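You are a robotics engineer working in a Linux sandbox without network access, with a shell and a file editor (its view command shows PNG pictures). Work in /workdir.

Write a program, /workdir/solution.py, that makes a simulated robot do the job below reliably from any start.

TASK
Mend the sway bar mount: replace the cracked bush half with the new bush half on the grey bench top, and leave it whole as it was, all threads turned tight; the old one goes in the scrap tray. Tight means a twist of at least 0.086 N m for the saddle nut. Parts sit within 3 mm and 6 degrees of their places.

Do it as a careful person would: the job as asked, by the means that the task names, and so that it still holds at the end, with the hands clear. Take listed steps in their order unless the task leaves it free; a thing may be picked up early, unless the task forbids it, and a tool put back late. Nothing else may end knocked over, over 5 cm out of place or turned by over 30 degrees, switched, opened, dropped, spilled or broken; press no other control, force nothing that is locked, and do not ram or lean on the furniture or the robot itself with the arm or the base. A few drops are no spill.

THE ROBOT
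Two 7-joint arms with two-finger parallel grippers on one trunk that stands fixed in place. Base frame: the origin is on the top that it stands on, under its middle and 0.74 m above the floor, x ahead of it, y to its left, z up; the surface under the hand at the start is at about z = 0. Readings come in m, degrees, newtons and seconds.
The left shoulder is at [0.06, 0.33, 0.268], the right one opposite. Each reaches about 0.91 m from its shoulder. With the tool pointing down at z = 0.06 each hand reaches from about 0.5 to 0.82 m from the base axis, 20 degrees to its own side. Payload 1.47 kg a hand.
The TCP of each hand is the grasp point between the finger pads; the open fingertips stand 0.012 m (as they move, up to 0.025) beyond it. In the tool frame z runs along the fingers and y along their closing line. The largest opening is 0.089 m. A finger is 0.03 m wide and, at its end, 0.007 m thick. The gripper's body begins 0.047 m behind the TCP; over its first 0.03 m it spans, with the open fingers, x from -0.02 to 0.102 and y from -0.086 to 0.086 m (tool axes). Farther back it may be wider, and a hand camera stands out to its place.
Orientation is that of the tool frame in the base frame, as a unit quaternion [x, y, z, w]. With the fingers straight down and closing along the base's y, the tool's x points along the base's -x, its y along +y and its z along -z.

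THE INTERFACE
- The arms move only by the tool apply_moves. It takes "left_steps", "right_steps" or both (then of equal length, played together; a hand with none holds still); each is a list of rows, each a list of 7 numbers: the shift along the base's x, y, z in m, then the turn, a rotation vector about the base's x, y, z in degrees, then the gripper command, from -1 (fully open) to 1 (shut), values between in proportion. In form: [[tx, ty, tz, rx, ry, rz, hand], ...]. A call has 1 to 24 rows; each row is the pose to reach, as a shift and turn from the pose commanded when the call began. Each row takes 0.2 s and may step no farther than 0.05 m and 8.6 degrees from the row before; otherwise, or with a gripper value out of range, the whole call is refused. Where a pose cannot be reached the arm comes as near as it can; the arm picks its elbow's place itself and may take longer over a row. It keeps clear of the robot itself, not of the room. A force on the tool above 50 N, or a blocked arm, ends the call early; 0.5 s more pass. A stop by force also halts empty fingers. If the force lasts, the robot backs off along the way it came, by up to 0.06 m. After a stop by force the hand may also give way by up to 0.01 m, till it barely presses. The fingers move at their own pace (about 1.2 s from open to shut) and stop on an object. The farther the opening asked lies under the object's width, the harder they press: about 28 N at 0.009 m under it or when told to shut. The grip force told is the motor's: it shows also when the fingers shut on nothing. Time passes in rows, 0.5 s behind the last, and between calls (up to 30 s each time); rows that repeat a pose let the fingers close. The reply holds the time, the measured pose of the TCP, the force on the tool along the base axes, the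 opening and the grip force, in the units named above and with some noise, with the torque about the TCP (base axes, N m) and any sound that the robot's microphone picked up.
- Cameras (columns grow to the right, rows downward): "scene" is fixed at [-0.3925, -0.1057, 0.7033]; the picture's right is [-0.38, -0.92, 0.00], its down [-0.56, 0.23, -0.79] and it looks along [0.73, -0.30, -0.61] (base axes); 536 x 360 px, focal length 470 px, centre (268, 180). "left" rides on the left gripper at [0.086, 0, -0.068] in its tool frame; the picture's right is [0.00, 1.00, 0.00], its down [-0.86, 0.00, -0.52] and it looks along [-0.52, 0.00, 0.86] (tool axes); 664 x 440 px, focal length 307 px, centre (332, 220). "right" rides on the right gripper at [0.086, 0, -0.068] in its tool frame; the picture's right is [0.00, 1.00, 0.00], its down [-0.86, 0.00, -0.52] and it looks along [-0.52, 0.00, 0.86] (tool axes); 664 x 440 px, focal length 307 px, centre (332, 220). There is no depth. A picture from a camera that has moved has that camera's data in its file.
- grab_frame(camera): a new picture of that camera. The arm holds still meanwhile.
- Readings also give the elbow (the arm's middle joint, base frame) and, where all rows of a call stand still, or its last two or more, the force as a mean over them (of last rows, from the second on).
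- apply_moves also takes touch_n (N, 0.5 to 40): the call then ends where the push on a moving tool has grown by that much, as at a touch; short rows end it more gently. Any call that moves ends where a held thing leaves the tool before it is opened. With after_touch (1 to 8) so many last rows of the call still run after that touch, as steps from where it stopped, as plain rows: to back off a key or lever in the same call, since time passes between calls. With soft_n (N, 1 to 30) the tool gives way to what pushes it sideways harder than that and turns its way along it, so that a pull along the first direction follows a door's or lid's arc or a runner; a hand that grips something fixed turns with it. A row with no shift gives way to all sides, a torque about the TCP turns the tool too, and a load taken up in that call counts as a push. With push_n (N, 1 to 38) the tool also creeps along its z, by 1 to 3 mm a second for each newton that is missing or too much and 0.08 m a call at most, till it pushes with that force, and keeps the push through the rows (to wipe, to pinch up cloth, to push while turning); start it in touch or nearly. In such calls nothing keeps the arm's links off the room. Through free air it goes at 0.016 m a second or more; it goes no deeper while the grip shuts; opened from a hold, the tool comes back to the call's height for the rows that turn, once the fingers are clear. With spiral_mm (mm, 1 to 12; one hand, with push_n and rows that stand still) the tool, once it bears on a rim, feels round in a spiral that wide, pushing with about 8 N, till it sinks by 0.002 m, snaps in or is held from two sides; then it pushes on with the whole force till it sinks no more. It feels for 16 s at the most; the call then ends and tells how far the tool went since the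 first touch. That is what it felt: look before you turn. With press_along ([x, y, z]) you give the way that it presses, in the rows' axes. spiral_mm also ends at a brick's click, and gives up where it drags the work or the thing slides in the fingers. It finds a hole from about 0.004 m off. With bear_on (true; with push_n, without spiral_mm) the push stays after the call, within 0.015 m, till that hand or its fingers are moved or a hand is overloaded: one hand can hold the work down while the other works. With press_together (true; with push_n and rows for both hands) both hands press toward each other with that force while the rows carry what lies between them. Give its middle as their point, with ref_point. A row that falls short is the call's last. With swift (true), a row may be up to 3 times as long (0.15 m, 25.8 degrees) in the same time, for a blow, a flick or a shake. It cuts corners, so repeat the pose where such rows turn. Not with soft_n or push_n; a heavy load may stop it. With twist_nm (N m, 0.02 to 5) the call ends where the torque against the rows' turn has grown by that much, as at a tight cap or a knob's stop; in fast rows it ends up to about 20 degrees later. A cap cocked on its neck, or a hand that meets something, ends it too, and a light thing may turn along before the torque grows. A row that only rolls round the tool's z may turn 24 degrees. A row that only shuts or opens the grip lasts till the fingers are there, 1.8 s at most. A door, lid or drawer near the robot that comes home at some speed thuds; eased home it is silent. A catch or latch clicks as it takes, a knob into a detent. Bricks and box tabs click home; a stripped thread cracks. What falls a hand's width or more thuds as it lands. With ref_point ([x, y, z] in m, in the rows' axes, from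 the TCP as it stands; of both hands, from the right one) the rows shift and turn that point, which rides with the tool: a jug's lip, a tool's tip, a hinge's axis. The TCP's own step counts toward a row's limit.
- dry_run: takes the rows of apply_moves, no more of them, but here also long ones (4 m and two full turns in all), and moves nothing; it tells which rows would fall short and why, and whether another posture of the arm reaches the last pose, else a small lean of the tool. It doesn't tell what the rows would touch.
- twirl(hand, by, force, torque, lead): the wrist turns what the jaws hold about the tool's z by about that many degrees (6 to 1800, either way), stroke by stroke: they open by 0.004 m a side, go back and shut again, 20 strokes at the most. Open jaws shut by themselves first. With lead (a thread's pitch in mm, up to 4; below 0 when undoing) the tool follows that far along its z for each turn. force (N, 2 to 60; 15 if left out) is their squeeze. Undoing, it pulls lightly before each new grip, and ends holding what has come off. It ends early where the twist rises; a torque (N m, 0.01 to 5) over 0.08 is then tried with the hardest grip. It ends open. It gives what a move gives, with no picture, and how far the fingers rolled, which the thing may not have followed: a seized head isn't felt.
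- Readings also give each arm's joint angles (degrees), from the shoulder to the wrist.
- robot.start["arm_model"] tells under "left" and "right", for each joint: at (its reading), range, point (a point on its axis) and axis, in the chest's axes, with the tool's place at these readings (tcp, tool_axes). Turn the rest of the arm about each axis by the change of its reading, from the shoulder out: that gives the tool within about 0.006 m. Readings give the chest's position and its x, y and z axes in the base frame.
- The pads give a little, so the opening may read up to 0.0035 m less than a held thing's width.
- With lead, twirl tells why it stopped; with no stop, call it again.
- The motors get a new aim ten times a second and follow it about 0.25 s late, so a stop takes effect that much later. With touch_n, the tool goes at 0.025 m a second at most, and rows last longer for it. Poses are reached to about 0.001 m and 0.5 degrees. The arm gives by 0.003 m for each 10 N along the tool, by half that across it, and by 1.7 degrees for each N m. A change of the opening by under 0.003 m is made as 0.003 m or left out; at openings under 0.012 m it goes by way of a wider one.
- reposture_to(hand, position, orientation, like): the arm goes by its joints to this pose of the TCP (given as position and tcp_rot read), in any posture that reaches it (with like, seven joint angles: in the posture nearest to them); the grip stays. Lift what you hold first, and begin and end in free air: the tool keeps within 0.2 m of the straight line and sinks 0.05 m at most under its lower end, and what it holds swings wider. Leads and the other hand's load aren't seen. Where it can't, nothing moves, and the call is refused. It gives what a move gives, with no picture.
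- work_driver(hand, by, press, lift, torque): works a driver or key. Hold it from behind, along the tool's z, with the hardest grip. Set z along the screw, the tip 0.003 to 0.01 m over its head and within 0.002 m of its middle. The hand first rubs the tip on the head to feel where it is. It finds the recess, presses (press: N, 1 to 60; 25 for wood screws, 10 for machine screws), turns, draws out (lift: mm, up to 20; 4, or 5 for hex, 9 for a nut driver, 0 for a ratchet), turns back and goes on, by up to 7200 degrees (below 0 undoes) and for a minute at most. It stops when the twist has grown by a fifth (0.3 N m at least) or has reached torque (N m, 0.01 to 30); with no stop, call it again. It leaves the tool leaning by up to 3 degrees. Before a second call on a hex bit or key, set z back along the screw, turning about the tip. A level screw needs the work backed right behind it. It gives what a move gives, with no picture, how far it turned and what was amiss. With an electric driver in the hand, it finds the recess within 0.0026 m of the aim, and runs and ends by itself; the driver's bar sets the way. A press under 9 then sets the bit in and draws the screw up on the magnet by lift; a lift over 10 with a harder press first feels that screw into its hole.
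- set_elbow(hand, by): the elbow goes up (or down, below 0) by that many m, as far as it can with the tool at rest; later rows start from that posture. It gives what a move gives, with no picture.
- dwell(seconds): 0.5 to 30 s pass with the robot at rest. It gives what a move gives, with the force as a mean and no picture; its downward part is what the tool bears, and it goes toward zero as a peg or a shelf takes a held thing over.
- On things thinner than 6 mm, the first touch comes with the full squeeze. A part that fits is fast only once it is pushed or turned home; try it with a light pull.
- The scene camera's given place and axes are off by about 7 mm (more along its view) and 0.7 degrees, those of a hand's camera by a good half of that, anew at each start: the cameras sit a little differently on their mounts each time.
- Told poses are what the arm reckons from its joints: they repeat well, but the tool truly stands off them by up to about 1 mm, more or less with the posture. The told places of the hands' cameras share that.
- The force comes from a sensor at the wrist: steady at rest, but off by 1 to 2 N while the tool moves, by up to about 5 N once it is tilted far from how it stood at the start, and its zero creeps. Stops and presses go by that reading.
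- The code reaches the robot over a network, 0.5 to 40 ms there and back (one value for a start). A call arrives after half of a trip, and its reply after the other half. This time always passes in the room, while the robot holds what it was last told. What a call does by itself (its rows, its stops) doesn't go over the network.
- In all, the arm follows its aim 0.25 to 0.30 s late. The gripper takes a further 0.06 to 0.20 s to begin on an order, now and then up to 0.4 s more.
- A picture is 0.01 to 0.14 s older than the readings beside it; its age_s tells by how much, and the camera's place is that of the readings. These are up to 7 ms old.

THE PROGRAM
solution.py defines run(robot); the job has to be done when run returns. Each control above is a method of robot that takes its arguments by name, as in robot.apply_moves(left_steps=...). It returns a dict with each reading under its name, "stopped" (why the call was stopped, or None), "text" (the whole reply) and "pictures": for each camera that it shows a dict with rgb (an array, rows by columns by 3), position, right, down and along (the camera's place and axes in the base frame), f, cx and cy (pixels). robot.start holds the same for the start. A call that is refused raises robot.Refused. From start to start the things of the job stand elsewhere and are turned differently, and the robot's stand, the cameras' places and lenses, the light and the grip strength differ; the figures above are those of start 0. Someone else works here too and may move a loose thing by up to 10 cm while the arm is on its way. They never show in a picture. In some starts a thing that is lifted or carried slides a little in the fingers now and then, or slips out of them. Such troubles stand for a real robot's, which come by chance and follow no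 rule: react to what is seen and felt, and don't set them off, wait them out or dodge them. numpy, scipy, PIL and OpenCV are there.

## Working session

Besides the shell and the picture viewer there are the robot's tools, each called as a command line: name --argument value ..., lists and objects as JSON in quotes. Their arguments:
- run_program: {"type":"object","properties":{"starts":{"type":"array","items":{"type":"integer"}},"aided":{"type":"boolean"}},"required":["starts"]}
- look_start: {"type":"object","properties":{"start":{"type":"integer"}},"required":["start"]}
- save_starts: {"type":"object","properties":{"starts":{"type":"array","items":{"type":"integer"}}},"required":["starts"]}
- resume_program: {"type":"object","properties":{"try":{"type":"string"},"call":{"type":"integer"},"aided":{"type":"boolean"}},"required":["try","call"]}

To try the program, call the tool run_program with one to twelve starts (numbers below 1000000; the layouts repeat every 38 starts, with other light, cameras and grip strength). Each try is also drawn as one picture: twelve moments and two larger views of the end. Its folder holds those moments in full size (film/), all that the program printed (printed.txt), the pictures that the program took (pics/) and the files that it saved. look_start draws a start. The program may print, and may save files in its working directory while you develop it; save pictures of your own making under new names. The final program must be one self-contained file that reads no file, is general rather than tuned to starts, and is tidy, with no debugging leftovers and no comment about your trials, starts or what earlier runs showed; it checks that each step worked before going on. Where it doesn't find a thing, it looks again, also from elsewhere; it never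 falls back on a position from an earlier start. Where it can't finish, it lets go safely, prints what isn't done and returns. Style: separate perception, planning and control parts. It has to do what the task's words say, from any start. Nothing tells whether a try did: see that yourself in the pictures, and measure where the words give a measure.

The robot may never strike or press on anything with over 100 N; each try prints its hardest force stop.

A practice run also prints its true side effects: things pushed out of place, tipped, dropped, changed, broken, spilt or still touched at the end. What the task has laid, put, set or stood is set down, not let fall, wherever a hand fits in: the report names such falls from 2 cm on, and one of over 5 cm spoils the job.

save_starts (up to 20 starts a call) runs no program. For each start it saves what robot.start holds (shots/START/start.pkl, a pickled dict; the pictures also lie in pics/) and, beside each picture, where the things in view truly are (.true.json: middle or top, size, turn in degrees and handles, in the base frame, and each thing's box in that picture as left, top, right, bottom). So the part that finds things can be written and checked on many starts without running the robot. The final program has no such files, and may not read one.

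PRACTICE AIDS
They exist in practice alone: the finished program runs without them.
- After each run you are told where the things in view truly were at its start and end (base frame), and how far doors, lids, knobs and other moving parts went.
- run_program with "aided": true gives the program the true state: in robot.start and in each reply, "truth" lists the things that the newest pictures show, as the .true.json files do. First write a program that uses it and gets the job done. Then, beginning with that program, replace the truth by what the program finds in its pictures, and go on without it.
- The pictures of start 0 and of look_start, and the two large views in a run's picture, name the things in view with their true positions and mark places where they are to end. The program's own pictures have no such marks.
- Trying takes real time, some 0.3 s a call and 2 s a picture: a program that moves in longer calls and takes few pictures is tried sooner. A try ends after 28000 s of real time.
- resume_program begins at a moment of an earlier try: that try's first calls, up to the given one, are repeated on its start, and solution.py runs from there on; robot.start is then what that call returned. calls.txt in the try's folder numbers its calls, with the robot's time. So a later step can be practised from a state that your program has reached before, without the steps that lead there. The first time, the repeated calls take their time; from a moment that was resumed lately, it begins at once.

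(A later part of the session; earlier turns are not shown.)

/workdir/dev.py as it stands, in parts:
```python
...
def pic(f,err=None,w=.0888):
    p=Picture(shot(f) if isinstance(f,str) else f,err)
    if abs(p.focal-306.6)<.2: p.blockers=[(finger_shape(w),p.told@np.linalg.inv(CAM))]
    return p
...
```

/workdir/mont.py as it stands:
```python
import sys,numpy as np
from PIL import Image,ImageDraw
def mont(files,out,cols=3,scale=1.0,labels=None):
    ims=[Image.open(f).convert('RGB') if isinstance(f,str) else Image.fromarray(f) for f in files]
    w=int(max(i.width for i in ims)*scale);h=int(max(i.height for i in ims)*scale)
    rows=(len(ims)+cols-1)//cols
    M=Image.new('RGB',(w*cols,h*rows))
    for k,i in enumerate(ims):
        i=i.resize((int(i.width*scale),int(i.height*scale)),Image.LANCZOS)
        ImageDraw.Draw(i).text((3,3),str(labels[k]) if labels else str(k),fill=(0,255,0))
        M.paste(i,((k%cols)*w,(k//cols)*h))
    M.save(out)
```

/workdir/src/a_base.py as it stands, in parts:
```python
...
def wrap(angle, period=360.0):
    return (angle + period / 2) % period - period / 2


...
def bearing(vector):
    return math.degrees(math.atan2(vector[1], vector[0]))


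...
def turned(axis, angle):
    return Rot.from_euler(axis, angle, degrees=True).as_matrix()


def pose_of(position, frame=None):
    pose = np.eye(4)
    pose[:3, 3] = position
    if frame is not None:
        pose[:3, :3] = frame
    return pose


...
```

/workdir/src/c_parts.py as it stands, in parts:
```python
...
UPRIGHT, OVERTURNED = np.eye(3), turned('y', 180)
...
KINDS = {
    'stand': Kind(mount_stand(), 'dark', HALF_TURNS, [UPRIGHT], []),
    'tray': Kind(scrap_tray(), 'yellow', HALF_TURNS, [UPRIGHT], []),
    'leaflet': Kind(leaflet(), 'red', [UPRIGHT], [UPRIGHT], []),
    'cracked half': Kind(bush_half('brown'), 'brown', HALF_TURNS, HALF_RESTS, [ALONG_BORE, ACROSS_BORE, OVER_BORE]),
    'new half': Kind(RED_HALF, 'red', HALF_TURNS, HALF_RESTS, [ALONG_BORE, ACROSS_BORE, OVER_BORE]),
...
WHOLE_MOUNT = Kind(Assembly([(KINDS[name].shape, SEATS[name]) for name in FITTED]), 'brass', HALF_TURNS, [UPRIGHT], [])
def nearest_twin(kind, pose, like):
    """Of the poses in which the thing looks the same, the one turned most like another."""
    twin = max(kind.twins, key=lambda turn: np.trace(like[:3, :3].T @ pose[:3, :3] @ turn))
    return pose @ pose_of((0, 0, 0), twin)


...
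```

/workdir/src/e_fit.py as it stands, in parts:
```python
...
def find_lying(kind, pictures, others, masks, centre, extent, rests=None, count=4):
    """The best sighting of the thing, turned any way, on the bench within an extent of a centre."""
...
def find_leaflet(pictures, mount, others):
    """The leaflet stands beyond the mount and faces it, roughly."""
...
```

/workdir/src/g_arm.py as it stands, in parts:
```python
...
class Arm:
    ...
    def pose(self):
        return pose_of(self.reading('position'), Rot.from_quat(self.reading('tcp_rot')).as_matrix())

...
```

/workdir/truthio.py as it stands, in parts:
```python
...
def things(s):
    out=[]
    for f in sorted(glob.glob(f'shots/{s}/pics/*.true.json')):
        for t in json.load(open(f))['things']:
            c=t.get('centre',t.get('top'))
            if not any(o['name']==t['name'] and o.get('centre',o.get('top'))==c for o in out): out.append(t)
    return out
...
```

```bash
cd /workdir && cat src/f_plan.py src/g_arm.py exp_survey.py dev.py truthio.py t4.py build.sh
```

```text
# ---------------------------------------------------------------------------- planning: paths

def tool_yaw(pose):
    """The yaw of a tool that points more or less down, taken from its closing line."""
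    return bearing(pose[:3, 1]) + 90


def raised(pose, by):
    return pose_of(pose[:3, 3] + by * UP, pose[:3, :3])


def between(first, second, share):
    return nudged(first, share * difference(first, second))


def filled(poses, step, angle):
    """The poses after the first, with as many in between as keep the steps this small."""
    rows = []
    for first, second in zip(poses, poses[1:]):
        change = difference(first, second)
        count = max(1, math.ceil(max(np.linalg.norm(change[:3]) / step, math.degrees(np.linalg.norm(change[3:])) / angle)))
        rows += [between(first, second, (k + 1) / count) for k in range(count)]
    return rows


def thinned(poses, most=24):
    """The few poses after the first that trace the same path."""
    poses = list(poses)
    while len(poses) > 2:
        points = np.array([pose[:3, 3] for pose in poses])
        frames = Rot.from_matrix(np.array([pose[:3, :3] for pose in poses]))
        chords = points[2:] - points[:-2]
        shares = ((points[1:-1] - points[:-2]) * chords).sum(1) / ((chords ** 2).sum(1) + 1e-12)
        bends = np.linalg.norm(points[:-2] + np.clip(shares, 0, 1)[:, None] * chords - points[1:-1], axis=1)
        turns = (frames[2:] * frames[:-2].inv()).magnitude()
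        losses = bends + 0.002 * turns + (turns > 1.6)
        if len(poses) <= most + 1 and losses.min() > 0.002:
            break
        del poses[1 + losses.argmin()]
    return poses[1:]


def hand_balls(opening):
    """Balls (x, y, z, radius) in the tool's frame that hold the fingers, the gripper, its camera and the wrist."""
    tip, side = tip_reach(opening) - 0.004, opening / 2 + 0.004
    balls = [(x, way * side, tip, 0.005) for x in (-0.012, 0, 0.012) for way in (-1, 1)]
    balls += [(0, way * (side + 0.008), tip - 0.03, 0.016) for way in (-1, 1)]
    balls += [(0, y, -0.066, 0.024) for y in (-0.064, -0.03, 0, 0.03, 0.064)]
    balls += [(0.085, y, z, 0.024) for y in (-0.025, 0.025) for z in (-0.068, -0.1)]
    return np.array(balls + [(0, 0, -0.12, 0.055), (0, 0, -0.19, 0.06), (0, 0, -0.26, 0.07)])


def shape_balls(shape, pose):
    points = placed(pose, np.vstack([shape.corners, shape.faces[::5, 0]]))
    return np.column_stack([points, np.zeros(len(points))])


def lifts_needed(poses, balls, bodies, margin):
    """How far each pose has to be raised for its balls to pass over the bodies' hulls by a margin."""
    points = np.array([placed(pose, balls[:, :3]) for pose in poses])
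    lifts = np.full(len(poses), -np.inf)
    for shape, pose in bodies:
        near = np.linalg.norm((points - pose[:3, 3])[..., :2], axis=2) < shape.radius + balls[:, 3] + 2 * margin
        normals = shape.planes[:, :3] @ pose[:3, :3].T
        room = (np.broadcast_to(balls[:, 3], near.shape)[near] + margin)[:, None] - shape.planes[:, 3] \
            - (points[near] - pose[:3, 3]) @ normals.T
        slopes = np.where(np.abs(normals[:, 2]) < 1e-4, 1e-4, normals[:, 2])
        top = np.where(slopes > 0, room / slopes, np.inf).min(1)
        bottom = np.where(slopes < 0, room / slopes, -np.inf).max(1)
        needs = np.full(near.shape, -np.inf)
        needs[near] = np.where(top > bottom, top, -np.inf)
        lifts = np.maximum(lifts, needs.max(1))
    return lifts


def ground_tracks(column, start, goal):
    """Ways over the bench from one point to another that keep off the arm's own column."""
    (near, first), (far, last) = [(np.linalg.norm((p - column)[:2]), bearing(p - column)) for p in (start, goal)]
    last = first + wrap(last - first)
    corners = [[]]
    if abs(last - first) > 10:
        corners += [[(radius, first), (radius, last)] for radius in (min(near, far), max(near, far), 0.19, 0.3)]
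    for via in corners:
        stops = np.array([(near, first), *via, (far, last)])
        track = [stops[0]]
        for a, b in zip(stops, stops[1:]):
            length = math.hypot(b[0] - a[0], math.radians(b[1] - a[1]) * max(a[0], b[0]))
            track += list(np.linspace(a, b, 1 + math.ceil(length / 0.012))[1:])
        yield np.array(track)


def level_route(arm, start, wound, goal, track):
    """Poses along a track that roll the hand the way that unwinds it."""
    roll = arm.mirror * (arm.strain(goal) - wound)
    count = max(len(track), 2 + int(abs(roll) / 8))
    shares = np.linspace(0, 1, count)
    radii, bearings = (np.interp(shares, np.linspace(0, 1, len(track)), track[:, k]) for k in (0, 1))
    leans = [pose_of((0, 0, pose[2, 3]), pointing_down(tool_yaw(pose)).T @ pose[:3, :3]) for pose in (start, goal)]
    route = []
    for share, radius, azimuth in zip(shares, radii, bearings):
        lean = between(*leans, share)
        yaw = tool_yaw(start) + azimuth - bearings[0] + share * roll
        route.append(pose_of(arm.column + radius * heading(azimuth) + lean[:3, 3], pointing_down(yaw) @ lean[:3, :3]))
    return route


def routes(arm, start, wound, goal, sets, margin, ceiling, low=False):
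    """Paths between two tool poses, the least high first. Sets are pairs of balls and what they must clear.

    A low path keeps to the height of its lower end wherever it can.
    """
    found = []
    for track in ground_tracks(arm.column, start[:3, 3], goal[:3, 3]):
        route = level_route(arm, start, wound, goal, track)
        if low:
            route = [raised(pose, min(start[2, 3], goal[2, 3]) - pose[2, 3]) for pose in route]
        lifts = np.max([lifts_needed(route, balls, bodies, margin) for balls, bodies in sets], axis=0)
        lifts = ndimage.maximum_filter1d(np.maximum(lifts, 0), 3)
        if lifts.max() <= ceiling:
            heights = np.array([pose[2, 3] for pose in route]) + lifts
            found.append((lifts.max() + 0.002 * len(track),
                          [raised(pose, z - pose[2, 3]) for pose, z in zip(route, heights)] + [goal]))
    return [route for _, route in sorted(found, key=lambda entry: entry[0])]
# ---------------------------------------------------------------------------- control: one arm

POSTURES = {  # joint angles for a hand straight ahead, and the hand's easiest yaw off its bearing
    'plain': ([0, -25, 0, 100, 0, 80, 0], 0.0),
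    'tucked': ([93, -35, -68, 128, 145, -71, -116], -60.0),
}


class Arm:
    """Moves one arm through tool poses and keeps its readings."""

    def __init__(self, robot, side):
        self.robot, self.side = robot, side
        self.mirror = 1 if side == 'right' else -1
        self.reply = robot.start
        shoulder = np.add(robot.start['arm_model'][side]['point'][0], robot.start['chest position'])
        self.column = at_height(shoulder, 0)
        self.posture = 'plain'
        self.aim = self.pose
        self.asked = FULL_OPENING
        self.camera_mounts = []

    def reading(self, name):
        return self.reply[f'{self.side}_{name}']

    @property
    def pose(self):
        return pose_of(self.reading('position'), Rot.from_quat(self.reading('tcp_rot')).as_matrix())

    @property
    def force(self):
        return np.array(self.reply.get(f'{self.side}_mean force', self.reading('force')))

    @property
    def twist(self):
        return self.reading('wrist_torque')[2]

    @property
    def opening(self):
        return self.reading('opening')

    @property
    def wound(self):
        """How far the hand is rolled from its easiest yaw, unwrapped by the last joint."""
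        guess = -self.reading('joint angles')[6] - (70 if self.posture == 'tucked' else 0)
        return guess + wrap(self.strain(self.aim) - guess)

    def strain(self, pose):
        """How far a pose's yaw is from the easiest one there, counted as for the right arm."""
        off = tool_yaw(pose) - bearing(pose[:3, 3] - self.column)
        return wrap(self.mirror * off - POSTURES[self.posture][1])

    def rows(self, poses, openings=None):
        rows, last = [], np.zeros(3)
        for pose, opening in zip(poses, openings or [self.asked] * len(poses)):
            turn = turn_between(self.aim, pose)
            last = min(turn, turn - 360 * unit(turn), key=lambda way: np.linalg.norm(way - last))
            grip = np.clip(1 - 2 * opening / FULL_OPENING, -1, 1)
            rows.append([float(value) for value in (*(pose[:3, 3] - self.aim[:3, 3]), *last, grip)])
        return rows

    def can_follow(self, poses):
        try:
            reply = self.robot.dry_run(**{f'{self.side}_steps': self.rows(thinned([self.aim] + list(poses)))})
        except self.robot.Refused:
            return False
        return 'fall short' not in reply['text']

    def play(self, poses, openings=None, **options):
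        """One call, one row for each pose. Tells how it ended."""
        self.reply = self.robot.apply_moves(**{f'{self.side}_steps': self.rows(poses, openings)}, **options)
        self.asked = openings[-1] if openings else self.asked
        stopped = self.reply['stopped']
        if stopped:
            signs = {'left the tool': 'lost', 'as much as was asked': 'touch', 'torque grew': 'twist'}
            outcome = next((word for sign, word in signs.items() if sign in stopped), 'blocked')
        else:
            outcome = 'short' if any('out of reach' in key for key in self.reply) else 'done'
        self.aim = poses[-1] if outcome == 'done' else self.pose
        return outcome

    def follow(self, poses, step=0.03, **options):
        """Goes through these poses in rows of this length at most."""
        rows = filled([self.aim] + list(poses), step, 8.0)
        for first in range(0, len(rows), 20):
            outcome = self.play(rows[first:first + 20], **options)
            if outcome != 'done':
                return outcome
        return 'done'

    def open_to(self, opening):
        return self.play([self.aim], [opening])

    def settle(self):
        """Stands still for a steady force reading."""
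        self.play([self.aim] * 3)
        return self.force

    def change_posture(self, posture, pose):
        like = list(POSTURES[posture][0])
        like[0] += self.mirror * bearing(pose[:3, 3] - self.column)
        try:
            self.reply = self.robot.reposture_to(
                hand=self.side, position=pose[:3, 3].tolist(),
                orientation=Rot.from_matrix(pose[:3, :3]).as_quat().tolist(), like=[float(q) for q in like])
        except self.robot.Refused:
            return False
        self.aim = self.pose
        self.posture = 'tucked' if self.reading('joint angles')[5] < 0 else 'plain'
        return self.posture == posture

    def picture(self, camera_error=None, shot=None):
        """A picture of the hand's camera, with the tool's pose at that moment."""
        shot = shot or self.robot.grab_frame(camera=self.side)['pictures'][self.side]
        picture = Picture(shot, camera_error)
        self.camera_mounts.append(np.linalg.inv(picture.told) @ self.pose)
        first = self.camera_mounts[0]
        picture.tool = picture.told @ nudged(first, np.mean([difference(first, m) for m in self.camera_mounts], 0))
        picture.blockers = [(finger_shape(self.opening), picture.tool)]
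        return picture
def viewpoint(arm, azimuth, radius=0.36, z=0.38, lean=31):
    yaw=arm.mirror*azimuth
    return pose_of(arm.column+radius*heading(yaw)+z*UP, pointing_down(yaw)@turned('y',lean))
def goto(arm,goal):
    for r in routes(arm,arm.aim,arm.wound,goal,[(hand_balls(arm.opening),[])],.01,.3):
        if arm.can_follow(r): return arm.follow(thinned([arm.aim]+r),0.045)
    return 'no way'
def run(robot):
    R,L=Arm(robot,'right'),Arm(robot,'left')
    print('wound',R.wound,L.wound)
    print(L.follow([raised(L.aim,.42-L.aim[2,3])]))
    d=unit(at_height(L.aim[:3,3],0)-L.column)
    print(L.follow([pose_of(L.column+.25*d+.42*UP,L.aim[:3,:3])]))
    print(R.follow([raised(R.aim,.38-R.aim[2,3])]))
    for az in (-20,25,60):
        o=goto(R,viewpoint(R,az)); print(az,o,R.reading('joint angles'),R.wound)
        if o=='done':
            p=R.picture(); print('tool diff',(difference(R.pose,p.tool)*1000).round(1))
    robot.grab_frame(camera='scene')
import glob,json,time,pickle,sys
for _f in sorted(glob.glob('/workdir/src/[a-z]_*.py')): exec(compile(open(_f).read(),_f,'exec'))
from mont import mont
def shot(f):
    c=json.load(open(f.replace('.png','.json'))); c={k:np.array(v) for k,v in c.items()}; c['rgb']=cv2.imread(f)[...,::-1].copy(); return c
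CAM=pose_of([.0865,0,-.068],Rot.from_matrix(np.column_stack([[0,1,0],[-.857,0,-.515],[-.515,0,.857]])).as_matrix())
def pic(f,err=None,w=.0888):
    p=Picture(shot(f) if isinstance(f,str) else f,err)
    if abs(p.focal-306.6)<.2: p.blockers=[(finger_shape(w),p.told@np.linalg.inv(CAM))]
    return p
def overlay(pic,bodies,s=2,box=None,gamma=1.4):
    im=(255*(pic.rgb/255)**(1/gamma)).astype('u1'); im=cv2.resize(im,None,fx=s,fy=s,interpolation=cv2.INTER_CUBIC)
    allp=[]
    for i,(sh,po) in enumerate(bodies):
        p,w=pic.outline(sh,po,bodies[:i]+bodies[i+1:])
        uv=pic.project(p); allp.append(uv)
        for u,v in (uv+.5)*s-.5: cv2.circle(im,(int(round(u)),int(round(v))),1,[(0,255,0),(0,255,255),(255,0,255),(80,120,255),(255,255,255)][i%5],-1)
    if isinstance(box,str):
        a=np.vstack(allp); box=np.r_[np.maximum(a.min(0)-20,0),a.max(0)+20].astype(int)
    if box is not None: im=im[box[1]*s:box[3]*s,box[0]*s:box[2]*s]
    return im
def show(s):
    if s is None: return 'None'
    return '%s yaw %.1f tilt %.1f  e %.2f c %.2f n %d s %.2f'%(s.pose[:3,3].round(4),bearing(s.pose[:,0]),math.degrees(math.acos(np.clip(s.pose[2,2],-1,1))),s.edges,s.colour,s.count,s.score)
import json,glob,pickle,numpy as np
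def things(s):
    out=[]
    for f in sorted(glob.glob(f'shots/{s}/pics/*.true.json')):
        for t in json.load(open(f))['things']:
            c=t.get('centre',t.get('top'))
            if not any(o['name']==t['name'] and o.get('centre',o.get('top'))==c for o in out): out.append(t)
    return out
def start(s): return pickle.load(open(f'shots/{s}/start.pkl','rb'))
from dev import *
t=time.time()
R='runs/005_start3/pics/%03d_right.png'
p=pic(R%5)
m=find_lying(WHOLE_MOUNT,[p],[],[],(0.3,-0.2),.45); print('mount',show(m),time.time()-t)
B=[(WHOLE_MOUNT.shape,m.pose)]
mp=nearest_twin(WHOLE_MOUNT,m.pose,pose_of((0,0,0),turned('z',-45)))
l=find_leaflet([p],mp,B); print('leaf',show(l),time.time()-t)
B.append((KINDS['leaflet'].shape,l.pose))
s=find_lying(KINDS['new half'],[p],B,B,(0.3,-0.2),.45,[UPRIGHT]); print('spare',show(s),time.time()-t)
s=find_lying(KINDS['tray'],[p],B,B,(0.3,-0.2),.45); print('tray',show(s),time.time()-t)
err=np.eye(4); V=[]
for n in (7,9,19,12,24):
    p=pic(R%n,err); s=find_near(WHOLE_MOUNT,mp,[p],[],LOOSE,.012); V.append((p,s))
    mp,err=calibrate(V,mp,err); e=difference(np.eye(4),err)
    print(show(s),'|',mp[:3,3].round(4),round(bearing(mp[:,0]),2),(e[:3]*1000).round(2),np.degrees(e[3:]).round(2),round(time.time()-t,1))
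p=pic('runs/012_start3/pics/049_right.png',err)
B=[(KINDS[n].shape,mp@SEATS[n]) for n in FITTED[:5]]+B[1:]
print(likely_places(NUT,[p],B,(.3,-.25),.2,6))
s=find_lying(NUT,[p],B,B,(0.3,-0.25),.2); print('nut',show(s),time.time()-t)
for n in FITTED:
    O=[(KINDS[k].shape,mp@SEATS[k]) for k in FITTED[:5] if k!=n]
    s=find_near(KINDS[n],mp@SEATS[n],[p],O,LOOSE*.3); print(n,show(s),misfit(KINDS[n],s.pose,mp@SEATS[n]),round(time.time()-t,1))
#!/bin/bash
# build.sh [extra files]: concatenates src/ into solution.py
cd /workdir; python3 - "$@" <<'P'
import glob,sys
parts=[open(f).read().strip('\n') for f in sorted(glob.glob('src/[a-z]_*.py'))+sys.argv[1:]]
s='\n\n\n'.join(parts)+'\n'; compile(s,'solution.py','exec'); open('solution.py','w').write(s); print(len(s.splitlines()),'lines')
P
```

View /workdir/start0/pics/000_scene.png

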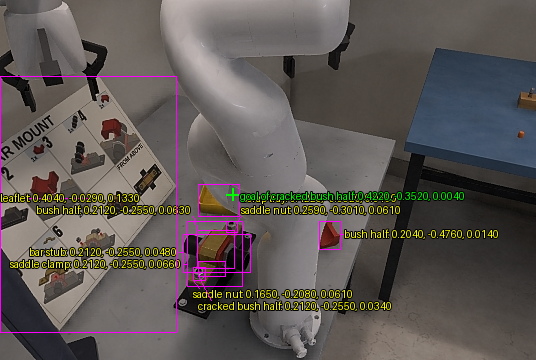

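```bash
cd /workdir && cat summ.py && python3 summ.py | cut -c1-220 | head -45; ls runs/016_start0/pics; cat runs/016_start0/calls.txt | cut -c1-160
```

```text
import json,pickle,numpy as np
for s in range(38):
    t=json.load(open(f'shots/{s}/pics/000_scene.true.json'))['things']
    d=pickle.load(open(f'shots/{s}/start.pkl','rb'))
    out=[]
    for x in t:
        if x['name'] in('tray','bar stub'): continue
        if x['name']=='saddle nut': continue
        out.append(f"{x['name'][:9]} {x['centre']} y{x['yaw']:.0f} t{x['tilt']}")
    print(s,' | '.join(out))
    print('     ',d['left_position'],d['right_position'],d['chest position'],d['scene']['position'] if 'scene' in d else None, [ (x['name'],x['size']) for x in t if x['name'] in ('bar stub','saddle clamp','cracked bush half','saddle nut','scrap tray','leaflet')][:8] if s<38 else '')
0 bush half [0.204, -0.476, 0.014] y85 t0 | bush half [0.212, -0.255, 0.063] y-45 t180 | saddle cl [0.212, -0.255, 0.066] y-45 t0 | cracked b [0.212, -0.255, 0.034] y-45 t0 | leaflet [0.404, -0.029, 0.133] y-42 t0 | scra
      [0.3866, -0.0619, 0.3332] [0.3718, -0.5223, 0.3136] [-0.0001, -0.0001, 0.268] None [('bar stub', [0.053, 0.124, 0.046]), ('saddle clamp', [0.164, 0.032, 0.034]), ('saddle nut', [0.021, 0.02, 0.013]), ('saddle nut',
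1 bush half [0.262, -0.457, 0.014] y-160 t0 | bush half [0.212, -0.255, 0.063] y-45 t180 | saddle cl [0.212, -0.255, 0.066] y-45 t0 | cracked b [0.212, -0.255, 0.034] y-45 t0 | leaflet [0.29, -0.056, 0.133] y-44 t0 | scr
      [0.3875, -0.0523, 0.2997] [0.3729, -0.5215, 0.2969] [0.0, 0.0001, 0.268] None [('bar stub', [0.053, 0.124, 0.046]), ('saddle clamp', [0.164, 0.032, 0.034]), ('saddle nut', [0.021, 0.02, 0.013]), ('cracked bush half
2 bush half [0.241, -0.507, 0.014] y-102 t0 | bush half [0.212, -0.255, 0.063] y-45 t180 | saddle cl [0.212, -0.255, 0.066] y-45 t0 | cracked b [0.212, -0.255, 0.034] y-45 t0 | leaflet [0.311, -0.036, 0.133] y-43 t0 | sc
      [0.4627, -0.012, 0.2848] [0.3517, -0.4124, 0.3359] [-0.0001, -0.0002, 0.268] None [('bar stub', [0.053, 0.124, 0.046]), ('saddle clamp', [0.164, 0.032, 0.034]), ('saddle nut', [0.021, 0.02, 0.013]), ('saddle nut', 
3 bush half [0.248, -0.391, 0.014] y-146 t0 | bush half [0.212, -0.255, 0.063] y-45 t180 | saddle cl [0.212, -0.255, 0.066] y-45 t0 | cracked b [0.212, -0.255, 0.034] y-45 t0 | leaflet [0.342, -0.043, 0.133] y-44 t0 | sc
      [0.3838, -0.0771, 0.3492] [0.4008, -0.5001, 0.3182] [-0.0001, 0.0, 0.268] None [('bar stub', [0.053, 0.124, 0.046]), ('saddle clamp', [0.164, 0.032, 0.034]), ('saddle nut', [0.021, 0.02, 0.013]), ('saddle nut', [0.
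4 bush half [0.224, -0.444, 0.014] y-36 t0 | bush half [0.212, -0.255, 0.063] y-45 t180 | saddle cl [0.212, -0.255, 0.066] y-45 t0 | cracked b [0.212, -0.255, 0.034] y-45 t0 | leaflet [0.35, -0.024, 0.133] y-38 t0 | scra
      [0.3194, -0.0269, 0.3702] [0.3416, -0.4983, 0.3707] [-0.0, -0.0, 0.2681] None [('bar stub', [0.053, 0.124, 0.046]), ('saddle clamp', [0.164, 0.032, 0.034]), ('saddle nut', [0.021, 0.02, 0.013]), ('saddle nut', [0.0
5 bush half [0.222, -0.468, 0.014] y-131 t0 | bush half [0.212, -0.255, 0.063] y-45 t180 | saddle cl [0.212, -0.255, 0.066] y-45 t0 | cracked b [0.212, -0.255, 0.034] y-45 t0 | leaflet [0.268, -0.018, 0.133] y-47 t0 | sc
      [0.3866, -0.0608, 0.3227] [0.3783, -0.5173, 0.326] [-0.0001, -0.0002, 0.2681] None [('bar stub', [0.053, 0.124, 0.046]), ('saddle clamp', [0.164, 0.032, 0.034]), ('saddle nut', [0.021, 0.02, 0.013]), ('saddle nut',
6 bush half [0.292, -0.52, 0.014] y142 t0 | bush half [0.212, -0.255, 0.063] y-45 t180 | saddle cl [0.212, -0.255, 0.066] y-45 t0 | cracked b [0.212, -0.255, 0.034] y-45 t0 | leaflet [0.372, -0.015, 0.133] y-54 t0 | scra
      [0.3911, -0.02, 0.3682] [0.4205, -0.4577, 0.304] [0.0001, 0.0001, 0.268] None [('bar stub', [0.053, 0.124, 0.046]), ('saddle clamp', [0.164, 0.032, 0.034]), ('saddle nut', [0.021, 0.02, 0.013]), ('saddle nut', [0.0
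7 bush half [0.331, -0.486, 0.014] y-79 t0 | bush half [0.212, -0.255, 0.063] y-45 t180 | saddle cl [0.212, -0.255, 0.066] y-45 t0 | cracked b [0.212, -0.255, 0.034] y-45 t0 | leaflet [0.322, -0.002, 0.133] y-48 t0 | scr
      [0.3915, -0.0131, 0.2675] [0.4136, -0.4897, 0.2817] [0.0001, 0.0001, 0.2679] None [('bar stub', [0.053, 0.124, 0.046]), ('saddle clamp', [0.164, 0.032, 0.034]), ('saddle nut', [0.021, 0.02, 0.013]), ('saddle nut', 
8 bush half [0.195, -0.456, 0.014] y-97 t0 | bush half [0.212, -0.255, 0.063] y-45 t180 | saddle cl [0.212, -0.255, 0.066] y-45 t0 | leaflet [0.51, -0.108, 0.133] y-45 t0 | scrap tra [0.407, -0.351, 0.015] y136 t0
      [0.3846, -0.0743, 0.3304] [0.3613, -0.5292, 0.3212] [-0.0001, -0.0, 0.2681] None [('bar stub', [0.053, 0.124, 0.046]), ('saddle clamp', [0.164, 0.032, 0.034]), ('saddle nut', [0.021, 0.02, 0.013]), ('saddle nut', [
9 bush half [0.32, -0.27, 0.014] y-44 t0 | bush half [0.212, -0.255, 0.063] y-45 t180 | saddle cl [0.212, -0.255, 0.066] y-45 t0 | cracked b [0.212, -0.255, 0.034] y-45 t0 | leaflet [0.412, -0.035, 0.133] y-49 t0 | scrap
      [0.4626, -0.0131, 0.2628] [0.3457, -0.4257, 0.333] [0.0002, -0.0002, 0.2679] None [('bar stub', [0.053, 0.124, 0.046]), ('saddle clamp', [0.164, 0.032, 0.034]), ('saddle nut', [0.021, 0.02, 0.013]), ('saddle nut', 
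10 bush half [0.256, -0.373, 0.014] y-52 t0 | bush half [0.177, -0.219, 0.063] y-45 t180 | saddle cl [0.177, -0.219, 0.066] y-45 t0 | cracked b [0.177, -0.219, 0.034] y-45 t0 | leaflet [0.288, 0.0, 0.133] y-57 t0 | scrap
      [0.3845, -0.0768, 0.3413] [0.3256, -0.4934, 0.3037] [0.0, 0.0, 0.2679] None [('bar stub', [0.053, 0.124, 0.046]), ('saddle clamp', [0.164, 0.032, 0.034]), ('saddle nut', [0.021, 0.02, 0.013]), ('saddle nut', [0.021
11 bush half [0.263, -0.445, 0.014] y1 t0 | bush half [0.212, -0.255, 0.063] y-45 t180 | saddle cl [0.212, -0.255, 0.066] y-45 t0 | cracked b [0.212, -0.255, 0.034] y-45 t0 | scrap tra [0.406, -0.392, 0.015] y-52 t0 | le
      [0.3165, -0.0489, 0.3711] [0.3447, -0.4774, 0.2737] [0.0002, 0.0001, 0.2678] None [('bar stub', [0.053, 0.124, 0.046]), ('saddle clamp', [0.164, 0.032, 0.034]), ('saddle nut', [0.021, 0.02, 0.013]), ('cracked bush 
12 bush half [0.015, -0.206, 0.014] y133 t0 | bush half [0.17, 0.07, 0.063] y-90 t180 | saddle cl [0.17, 0.07, 0.066] y-90 t0 | leaflet [0.502, 0.159, 0.133] y-89 t0 | scrap tra [0.185, -0.115, 0.015] y-174 t0
      [0.4291, 0.1742, 0.2934] [0.3696, -0.1287, 0.3659] [-0.0001, 0.0001, 0.268] None [('bar stub', [0.053, 0.124, 0.046]), ('saddle clamp', [0.164, 0.032, 0.034]), ('saddle nut', [0.021, 0.02, 0.013]), ('saddle nut', [
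13 bush half [0.255, -0.464, 0.014] y-163 t0 | bush half [0.212, -0.255, 0.063] y-45 t180 | saddle cl [0.212, -0.255, 0.066] y-45 t0 | cracked b [0.212, -0.255, 0.034] y-45 t0 | leaflet [0.347, -0.081, 0.133] y-45 t0 | s
      [0.3177, -0.0393, 0.3708] [0.387, -0.5294, 0.3138] [0.0002, 0.0001, 0.268] None [('bar stub', [0.053, 0.124, 0.046]), ('saddle clamp', [0.164, 0.032, 0.034]), ('saddle nut', [0.021, 0.02, 0.013]), ('saddle nut', [0
14 bush half [0.331, -0.352, 0.014] y-88 t0 | bush half [0.212, -0.255, 0.063] y-45 t180 | saddle cl [0.212, -0.255, 0.066] y-45 t0 | cracked b [0.212, -0.255, 0.034] y-45 t0 | leaflet [0.392, -0.046, 0.133] y-41 t0 | sc
      [0.385, -0.0722, 0.348] [0.3602, -0.5213, 0.3291] [-0.0, -0.0, 0.2681] None [('bar stub', [0.053, 0.124, 0.046]), ('saddle clamp', [0.164, 0.032, 0.034]), ('saddle nut', [0.021, 0.02, 0.013]), ('saddle nut', [0.021
15 bush half [0.193, -0.396, 0.014] y58 t0 | bush half [0.212, -0.255, 0.063] y-45 t180 | saddle cl [0.212, -0.255, 0.066] y-45 t0 | cracked b [0.212, -0.255, 0.034] y-45 t0 | leaflet [0.344, -0.101, 0.133] y-51 t0 | scr
      [0.3858, -0.0671, 0.3548] [0.3633, -0.5281, 0.3504] [-0.0, -0.0001, 0.2681] None [('bar stub', [0.053, 0.124, 0.046]), ('saddle clamp', [0.164, 0.032, 0.034]), ('saddle nut', [0.021, 0.02, 0.013]), ('saddle nut', [
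16 bush half [0.248, -0.517, 0.014] y-33 t0 | bush half [0.212, -0.255, 0.063] y-45 t180 | saddle cl [0.212, -0.255, 0.066] y-45 t0 | cracked b [0.212, -0.255, 0.034] y-45 t0 | leaflet [0.47, -0.121, 0.133] y-55 t0 | scr
      [0.3908, -0.0234, 0.3597] [0.3599, -0.3939, 0.3359] [0.0, -0.0, 0.2681] None [('bar stub', [0.053, 0.124, 0.046]), ('saddle clamp', [0.164, 0.032, 0.034]), ('saddle nut', [0.021, 0.02, 0.013]), ('saddle nut', [0.02
17 bush half [0.321, -0.194, 0.014] y60 t0 | bush half [0.212, -0.255, 0.063] y-45 t180 | saddle cl [0.212, -0.255, 0.066] y-45 t0 | cracked b [0.212, -0.255, 0.034] y-45 t0 | scrap tra [0.374, -0.508, 0.015] y-79 t0 | l
      [0.3168, -0.0486, 0.371] [0.4268, -0.4778, 0.2964] [0.0001, -0.0001, 0.2678] None [('bar stub', [0.053, 0.124, 0.046]), ('saddle clamp', [0.164, 0.032, 0.034]), ('saddle nut', [0.021, 0.02, 0.013]), ('saddle nut', 
18 bush half [0.215, -0.419, 0.014] y147 t0 | bush half [0.212, -0.255, 0.063] y-45 t180 | saddle cl [0.212, -0.255, 0.066] y-45 t0 | cracked b [0.212, -0.255, 0.034] y-45 t0 | leaflet [0.401, -0.039, 0.133] y-34 t0 | sc
      [0.3866, -0.0635, 0.3393] [0.3499, -0.4469, 0.34] [0.0001, 0.0001, 0.2681] None [('bar stub', [0.053, 0.124, 0.046]), ('saddle clamp', [0.164, 0.032, 0.034]), ('saddle nut', [0.021, 0.02, 0.013]), ('saddle nut', [0
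19 bush half [0.186, -0.448, 0.014] y111 t0 | bush half [0.212, -0.255, 0.063] y-45 t180 | saddle cl [0.212, -0.255, 0.066] y-45 t0 | cracked b [0.212, -0.255, 0.034] y-45 t0 | leaflet [0.465, -0.045, 0.133] y-41 t0 | sc
      [0.3873, -0.0605, 0.2937] [0.4336, -0.4719, 0.2664] [0.0, -0.0, 0.2679] None [('bar stub', [0.053, 0.124, 0.046]), ('saddle clamp', [0.164, 0.032, 0.034]), ('saddle nut', [0.021, 0.02, 0.013]), ('cracked bush half'
20 bush half [0.018, -0.182, 0.014] y-31 t0 | bush half [0.17, -0.03, 0.063] y-90 t180 | saddle cl [0.17, -0.03, 0.066] y-90 t0 | leaflet [0.492, -0.118, 0.133] y-95 t0 | scrap tra [0.256, -0.291, 0.015] y-95 t0
      [0.3185, -0.0346, 0.3711] [0.35, -0.5366, 0.3538] [0.0001, -0.0, 0.2678] None [('bar stub', [0.053, 0.124, 0.046]), ('saddle clamp', [0.164, 0.032, 0.034]), ('saddle nut', [0.021, 0.02, 0.013]), ('saddle nut', [0.0
21 bush half [0.296, -0.508, 0.014] y20 t0 | bush half [0.212, -0.255, 0.063] y-45 t180 | saddle cl [0.212, -0.255, 0.066] y-45 t0 | cracked b [0.212, -0.255, 0.034] y-45 t0 | leaflet [0.329, -0.024, 0.133] y-60 t0 | scr
      [0.4535, -0.0917, 0.283] [0.4397, -0.4557, 0.2663] [0.0001, 0.0, 0.268] None [('bar stub', [0.053, 0.124, 0.046]), ('saddle clamp', [0.164, 0.032, 0.034]), ('saddle nut', [0.021, 0.02, 0.013]), ('saddle nut', [0.02
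22 bush half [0.367, -0.333, 0.014] y-72 t0 | bush half [0.212, -0.255, 0.063] y-45 t180 | saddle cl [0.212, -0.255, 0.066] y-45 t0 | cracked b [0.212, -0.255, 0.034] y-45 t0 | leaflet [0.472, -0.073, 0.133] y-35 t0 | sc
000_left.json
000_left.png
000_right.json
000_right.png
000_scene.json
000_scene.png
008_right.json
008_right.png
011_right.json
011_right.png
015_right.json
015_right.png
016_scene.json
016_scene.png
1 1.2 s apply_moves
2 3.8 s apply_moves
3 4.9 s apply_moves
4 5.0 s dry_run
5 9.6 s apply_moves
6 11.0 s apply_moves
7 11.0 s grab_frame
8 11.2 s dry_run
9 13.8 s apply_moves
10 13.9 s grab_frame
11 14.1 s dry_run
12 16.1 s apply_moves
13 16.1 s grab_frame
14 16.3 s grab_frame
```

```bash
cd /workdir && cat > lay.py <<'E'
from truthio import *
def layout(s):
    T=things(s); L={}
    for t in T:
        c=t.get('centre',t.get('top'))
        n=t['name']
        if n=='bush half' and c[2]<.03: n='spare'
        L.setdefault(n,(np.array(c),t.get('yaw')))
    return L
if __name__=='__main__':
  for s in range(38):
    L=layout(s)
    print(s,' | '.join('%s %.3f %.3f %4.0f'%(n[:5],L[n][0][0],L[n][0][1],L[n][1]) if n in L else n+' ?' for n in ('saddle clamp','spare','scrap tray','leaflet')))
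E
python3 lay.py; tail -30 runs/016_start27/printed.txt | cut -c1-200; ls runs/016_start27 runs/016_start27/pics
```

```text
0 saddl 0.212 -0.255  -45 | spare 0.204 -0.476   85 | scrap 0.422 -0.352  152 | leafl 0.404 -0.029  -42
1 saddl 0.212 -0.255  -45 | spare 0.262 -0.457 -160 | scrap 0.513 -0.337  -54 | leafl 0.290 -0.056  -44
2 saddl 0.212 -0.255  -45 | spare 0.241 -0.507 -102 | scrap 0.400 -0.399   12 | leafl 0.311 -0.036  -43
3 saddl 0.212 -0.255  -45 | spare 0.248 -0.391 -146 | scrap 0.532 -0.321  -70 | leafl 0.342 -0.043  -44
4 saddl 0.212 -0.255  -45 | spare 0.224 -0.444  -36 | scrap 0.487 -0.406  -32 | leafl 0.350 -0.024  -38
5 saddl 0.212 -0.255  -45 | spare 0.222 -0.468 -131 | scrap 0.445 -0.399   -8 | leafl 0.268 -0.018  -47
6 saddl 0.212 -0.255  -45 | spare 0.292 -0.520  142 | scrap 0.540 -0.318  -18 | leafl 0.372 -0.015  -54
7 saddl 0.212 -0.255  -45 | spare 0.331 -0.486  -79 | scrap 0.466 -0.355  -70 | leafl 0.322 -0.002  -48
8 saddl 0.212 -0.255  -45 | spare 0.195 -0.456  -97 | scrap 0.407 -0.351  136 | leafl 0.510 -0.108  -45
9 saddl 0.212 -0.255  -45 | spare 0.320 -0.270  -44 | scrap 0.307 -0.510   30 | leafl 0.412 -0.035  -49
10 saddl 0.177 -0.219  -45 | spare 0.256 -0.373  -52 | scrap 0.427 -0.452  -23 | leafl 0.288 0.000  -57
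11 saddl 0.212 -0.255  -45 | spare 0.263 -0.445    1 | scrap 0.406 -0.392  -52 | leafl 0.357 0.012  -39
12 saddl 0.170 0.070  -90 | spare 0.015 -0.206  133 | scrap 0.185 -0.115 -174 | leafl 0.502 0.159  -89
13 saddl 0.212 -0.255  -45 | spare 0.255 -0.464 -163 | scrap 0.369 -0.541 -127 | leafl 0.347 -0.081  -45
14 saddl 0.212 -0.255  -45 | spare 0.331 -0.352  -88 | scrap 0.474 -0.511  -29 | leafl 0.392 -0.046  -41
15 saddl 0.212 -0.255  -45 | spare 0.193 -0.396   58 | scrap 0.376 -0.437  -61 | leafl 0.344 -0.101  -51
16 saddl 0.212 -0.255  -45 | spare 0.248 -0.517  -33 | scrap 0.418 -0.402  -51 | leafl 0.470 -0.121  -55
17 saddl 0.212 -0.255  -45 | spare 0.321 -0.194   60 | scrap 0.374 -0.508  -79 | leafl 0.513 -0.126  -49
18 saddl 0.212 -0.255  -45 | spare 0.215 -0.419  147 | scrap 0.412 -0.370  -36 | leafl 0.401 -0.039  -34
19 saddl 0.212 -0.255  -45 | spare 0.186 -0.448  111 | scrap 0.444 -0.538  -56 | leafl 0.465 -0.045  -41
20 saddl 0.170 -0.030  -90 | spare 0.018 -0.182  -31 | scrap 0.256 -0.291  -95 | leafl 0.492 -0.118  -95
21 saddl 0.212 -0.255  -45 | spare 0.296 -0.508   20 | scrap 0.559 -0.367  -26 | leafl 0.329 -0.024  -60
22 saddl 0.212 -0.255  -45 | spare 0.367 -0.333  -72 | scrap 0.437 -0.454  -44 | leafl 0.472 -0.073  -35
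23 saddl 0.212 -0.255  -45 | spare 0.301 -0.395   82 | scrap 0.454 -0.482   49 | leafl 0.377 -0.083  -29
24 saddl 0.212 -0.255  -45 | spare 0.250 -0.481  -91 | scrap 0.427 -0.336  -42 | leafl 0.522 -0.121  -38
25 saddl 0.212 -0.255  -45 | spare 0.236 -0.523  -85 | scrap 0.375 -0.403 -148 | leafl 0.373 -0.010  -38
26 saddl 0.212 -0.255  -45 | spare 0.209 -0.390  -17 | scrap 0.355 -0.536 -141 | leafl 0.413 -0.050  -38
27 saddl 0.170 0.170  -90 | spare 0.109 -0.007 -107 | scrap 0.236 -0.177  -73 | leafl 0.464 0.248  -79
28 saddl 0.212 -0.255  -45 | spare 0.320 -0.272  -61 | scrap 0.407 -0.425  -21 | leafl 0.331 0.002  -48
29 saddl 0.212 -0.255  -45 | spare 0.197 -0.389  -95 | scrap 0.337 -0.482   76 | leafl 0.361 -0.033  -54
30 saddl 0.212 -0.255  -45 | spare 0.370 -0.355   52 | scrap 0.399 -0.519  -42 | leafl 0.382 0.003  -53
31 saddl 0.212 -0.255  -45 | spare 0.233 -0.427 -144 | scrap 0.441 -0.506  -32 | leafl 0.370 0.017  -37
32 saddl 0.177 -0.219  -45 | spare 0.288 -0.456   -8 | scrap 0.505 -0.367  -45 | leafl 0.347 -0.001  -59
33 saddl 0.212 -0.255  -45 | spare 0.190 -0.437    7 | scrap 0.568 -0.340   -8 | leafl 0.270 -0.001  -51
34 saddl 0.212 -0.255  -45 | spare 0.166 -0.452   -1 | scrap 0.377 -0.428   26 | leafl 0.438 -0.093  -61
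35 saddl 0.170 0.170  -90 | spare 0.008 -0.116  118 | scrap 0.213 -0.090  -81 | leafl 0.474 0.250  -82
36 saddl 0.212 -0.255  -45 | spare 0.366 -0.348  -48 | scrap 0.345 -0.526    2 | leafl 0.403 -0.128  -58
37 saddl 0.212 -0.255  -45 | spare 0.291 -0.493  -73 | scrap 0.484 -0.290  -83 | leafl 0.300 0.010  -40
wound 132.5934711929201 -157.41258894249202
done
done
done
-20 no way [43.2, 2.9, 4.3, 88.6, -0.2, 88.5, -132.5] 132.5934711929201
25 done [9.2, -48.3, 10.7, 141.9, 13.7, 55.5, -11.3] -1.0658141036401503e-14
tool diff [ 0.1  0.  -0.1  1.4 -0.2 -0.8]
60 done [31.8, -50.9, 18.6, 141.5, 24.4, 58.3, -19.9] -7.105427357601002e-15
tool diff [-0.  -0.2 -0.3  0.2  0.9  1.2]
runs/016_start27:
calls.txt
film
film.png
pics
printed.txt
solution.py

runs/016_start27/pics:
000_left.json
000_left.png
000_right.json
000_right.png
000_scene.json
000_scene.png
012_right.json
012_right.png
015_right.json
015_right.png
016_scene.json
016_scene.png
```

```bash
cd /workdir && cat > t5.py <<'E'
from dev import *
from lay import layout
import os
def rep(name,s,tr,per=180):
    if s is None: return name+' None'
    return '%s d%.0f y%.0f s%.2f'%(name,1000*np.linalg.norm(s.pose[:2,3]-tr[0][:2]),wrap(bearing(s.pose[:,0])-tr[1],per),s.score)
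for st in [int(a) for a in sys.argv[1:]]:
    t=time.time()
    fs=sorted(glob.glob(f'runs/016_start{st}/pics/*_right.png'))[1:]
    P=[pic(f) for f in fs]; L=layout(st); C=(0.3,-0.2)
    m=find_lying(WHOLE_MOUNT,P,[],[],C,.5); out=[rep('mount',m,L['saddle clamp'])+' t%.1f'%(time.time()-t)]
    B=[(WHOLE_MOUNT.shape,m.pose)]
    mp=nearest_twin(WHOLE_MOUNT,m.pose,pose_of((0,0,0),turned('z',bearing(m.pose[:3,3])-90 if 0 else -60)))
    l=find_leaflet(P,mp,B); out.append(rep('leaf',l,L['leaflet'],360)+' t%.1f'%(time.time()-t))
    B.append((KINDS['leaflet'].shape,l.pose))
    s=find_lying(KINDS['tray'],P,B,B,C,.5); out.append(rep('tray',s,L['scrap tray'])+' t%.1f'%(time.time()-t))
    s=find_lying(KINDS['new half'],P,B,B,C,.5,[UPRIGHT]); out.append(rep('spare',s,L['spare'])+' t%.1f'%(time.time()-t))
    print(st,len(P),' | '.join(out),flush=True)
E
(python3 t5.py 0 3 9 10 12 15 > /tmp/a.txt 2>&1 & python3 t5.py 17 20 27 33 35 36 > /tmp/b.txt 2>&1; wait; cat /tmp/a.txt /tmp/b.txt)
```

```text
0 3 mount d4 y1 s0.71 t6.3 | leaf d7 y-0 s0.77 t8.7 | tray d6 y-0 s0.76 t9.1 | spare d6 y0 s0.83 t9.3
3 3 mount d5 y-0 s0.69 t4.8 | leaf d4 y-0 s0.83 t7.3 | tray d4 y0 s0.82 t7.9 | spare d6 y1 s0.71 t8.4
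9 3 mount d7 y-1 s0.73 t6.4 | leaf d8 y0 s0.74 t9.0 | tray d7 y0 s0.71 t9.2 | spare d6 y-1 s0.75 t9.7
10 3 mount d3 y0 s0.80 t2.9 | leaf d6 y1 s0.81 t5.4 | tray d5 y-1 s0.65 t5.7 | spare d4 y0 s0.80 t6.2
12 2 mount d9 y0 s0.71 t6.1 | leaf d10 y1 s0.82 t7.8 | tray d7 y1 s0.73 t8.2 | spare d7 y1 s0.87 t8.4
15 3 mount d9 y0 s0.59 t3.2 | leaf d10 y0 s0.71 t6.0 | tray d8 y-0 s0.76 t6.2 | spare d11 y-0 s0.71 t6.6
17 3 mount d7 y-1 s0.66 t6.6 | leaf d4 y1 s0.75 t9.4 | tray d7 y-0 s0.82 t9.7 | spare d6 y-1 s0.73 t10.2
20 3 mount d4 y0 s0.85 t7.3 | leaf d4 y0 s0.82 t9.7 | tray d5 y-1 s0.82 t10.4 | spare d4 y-0 s0.83 t10.6
27 2 mount d2 y4 s0.60 t6.4 | leaf d5 y-0 s0.83 t7.8 | tray d7 y0 s0.67 t8.2 | spare d4 y0 s0.78 t8.5
33 3 mount d8 y-1 s0.61 t6.6 | leaf d6 y0 s0.58 t9.0 | tray d5 y0 s0.79 t9.7 | spare d9 y0 s0.79 t10.0
35 2 mount d3 y0 s0.81 t6.1 | leaf d4 y-0 s0.86 t7.5 | tray d3 y0 s0.85 t8.0 | spare d4 y0 s0.84 t8.3
36 3 mount d1 y0 s0.78 t5.0 | leaf d2 y-0 s0.81 t7.5 | tray d3 y-0 s0.65 t7.7 | spare d2 y0 s0.81 t8.0
```

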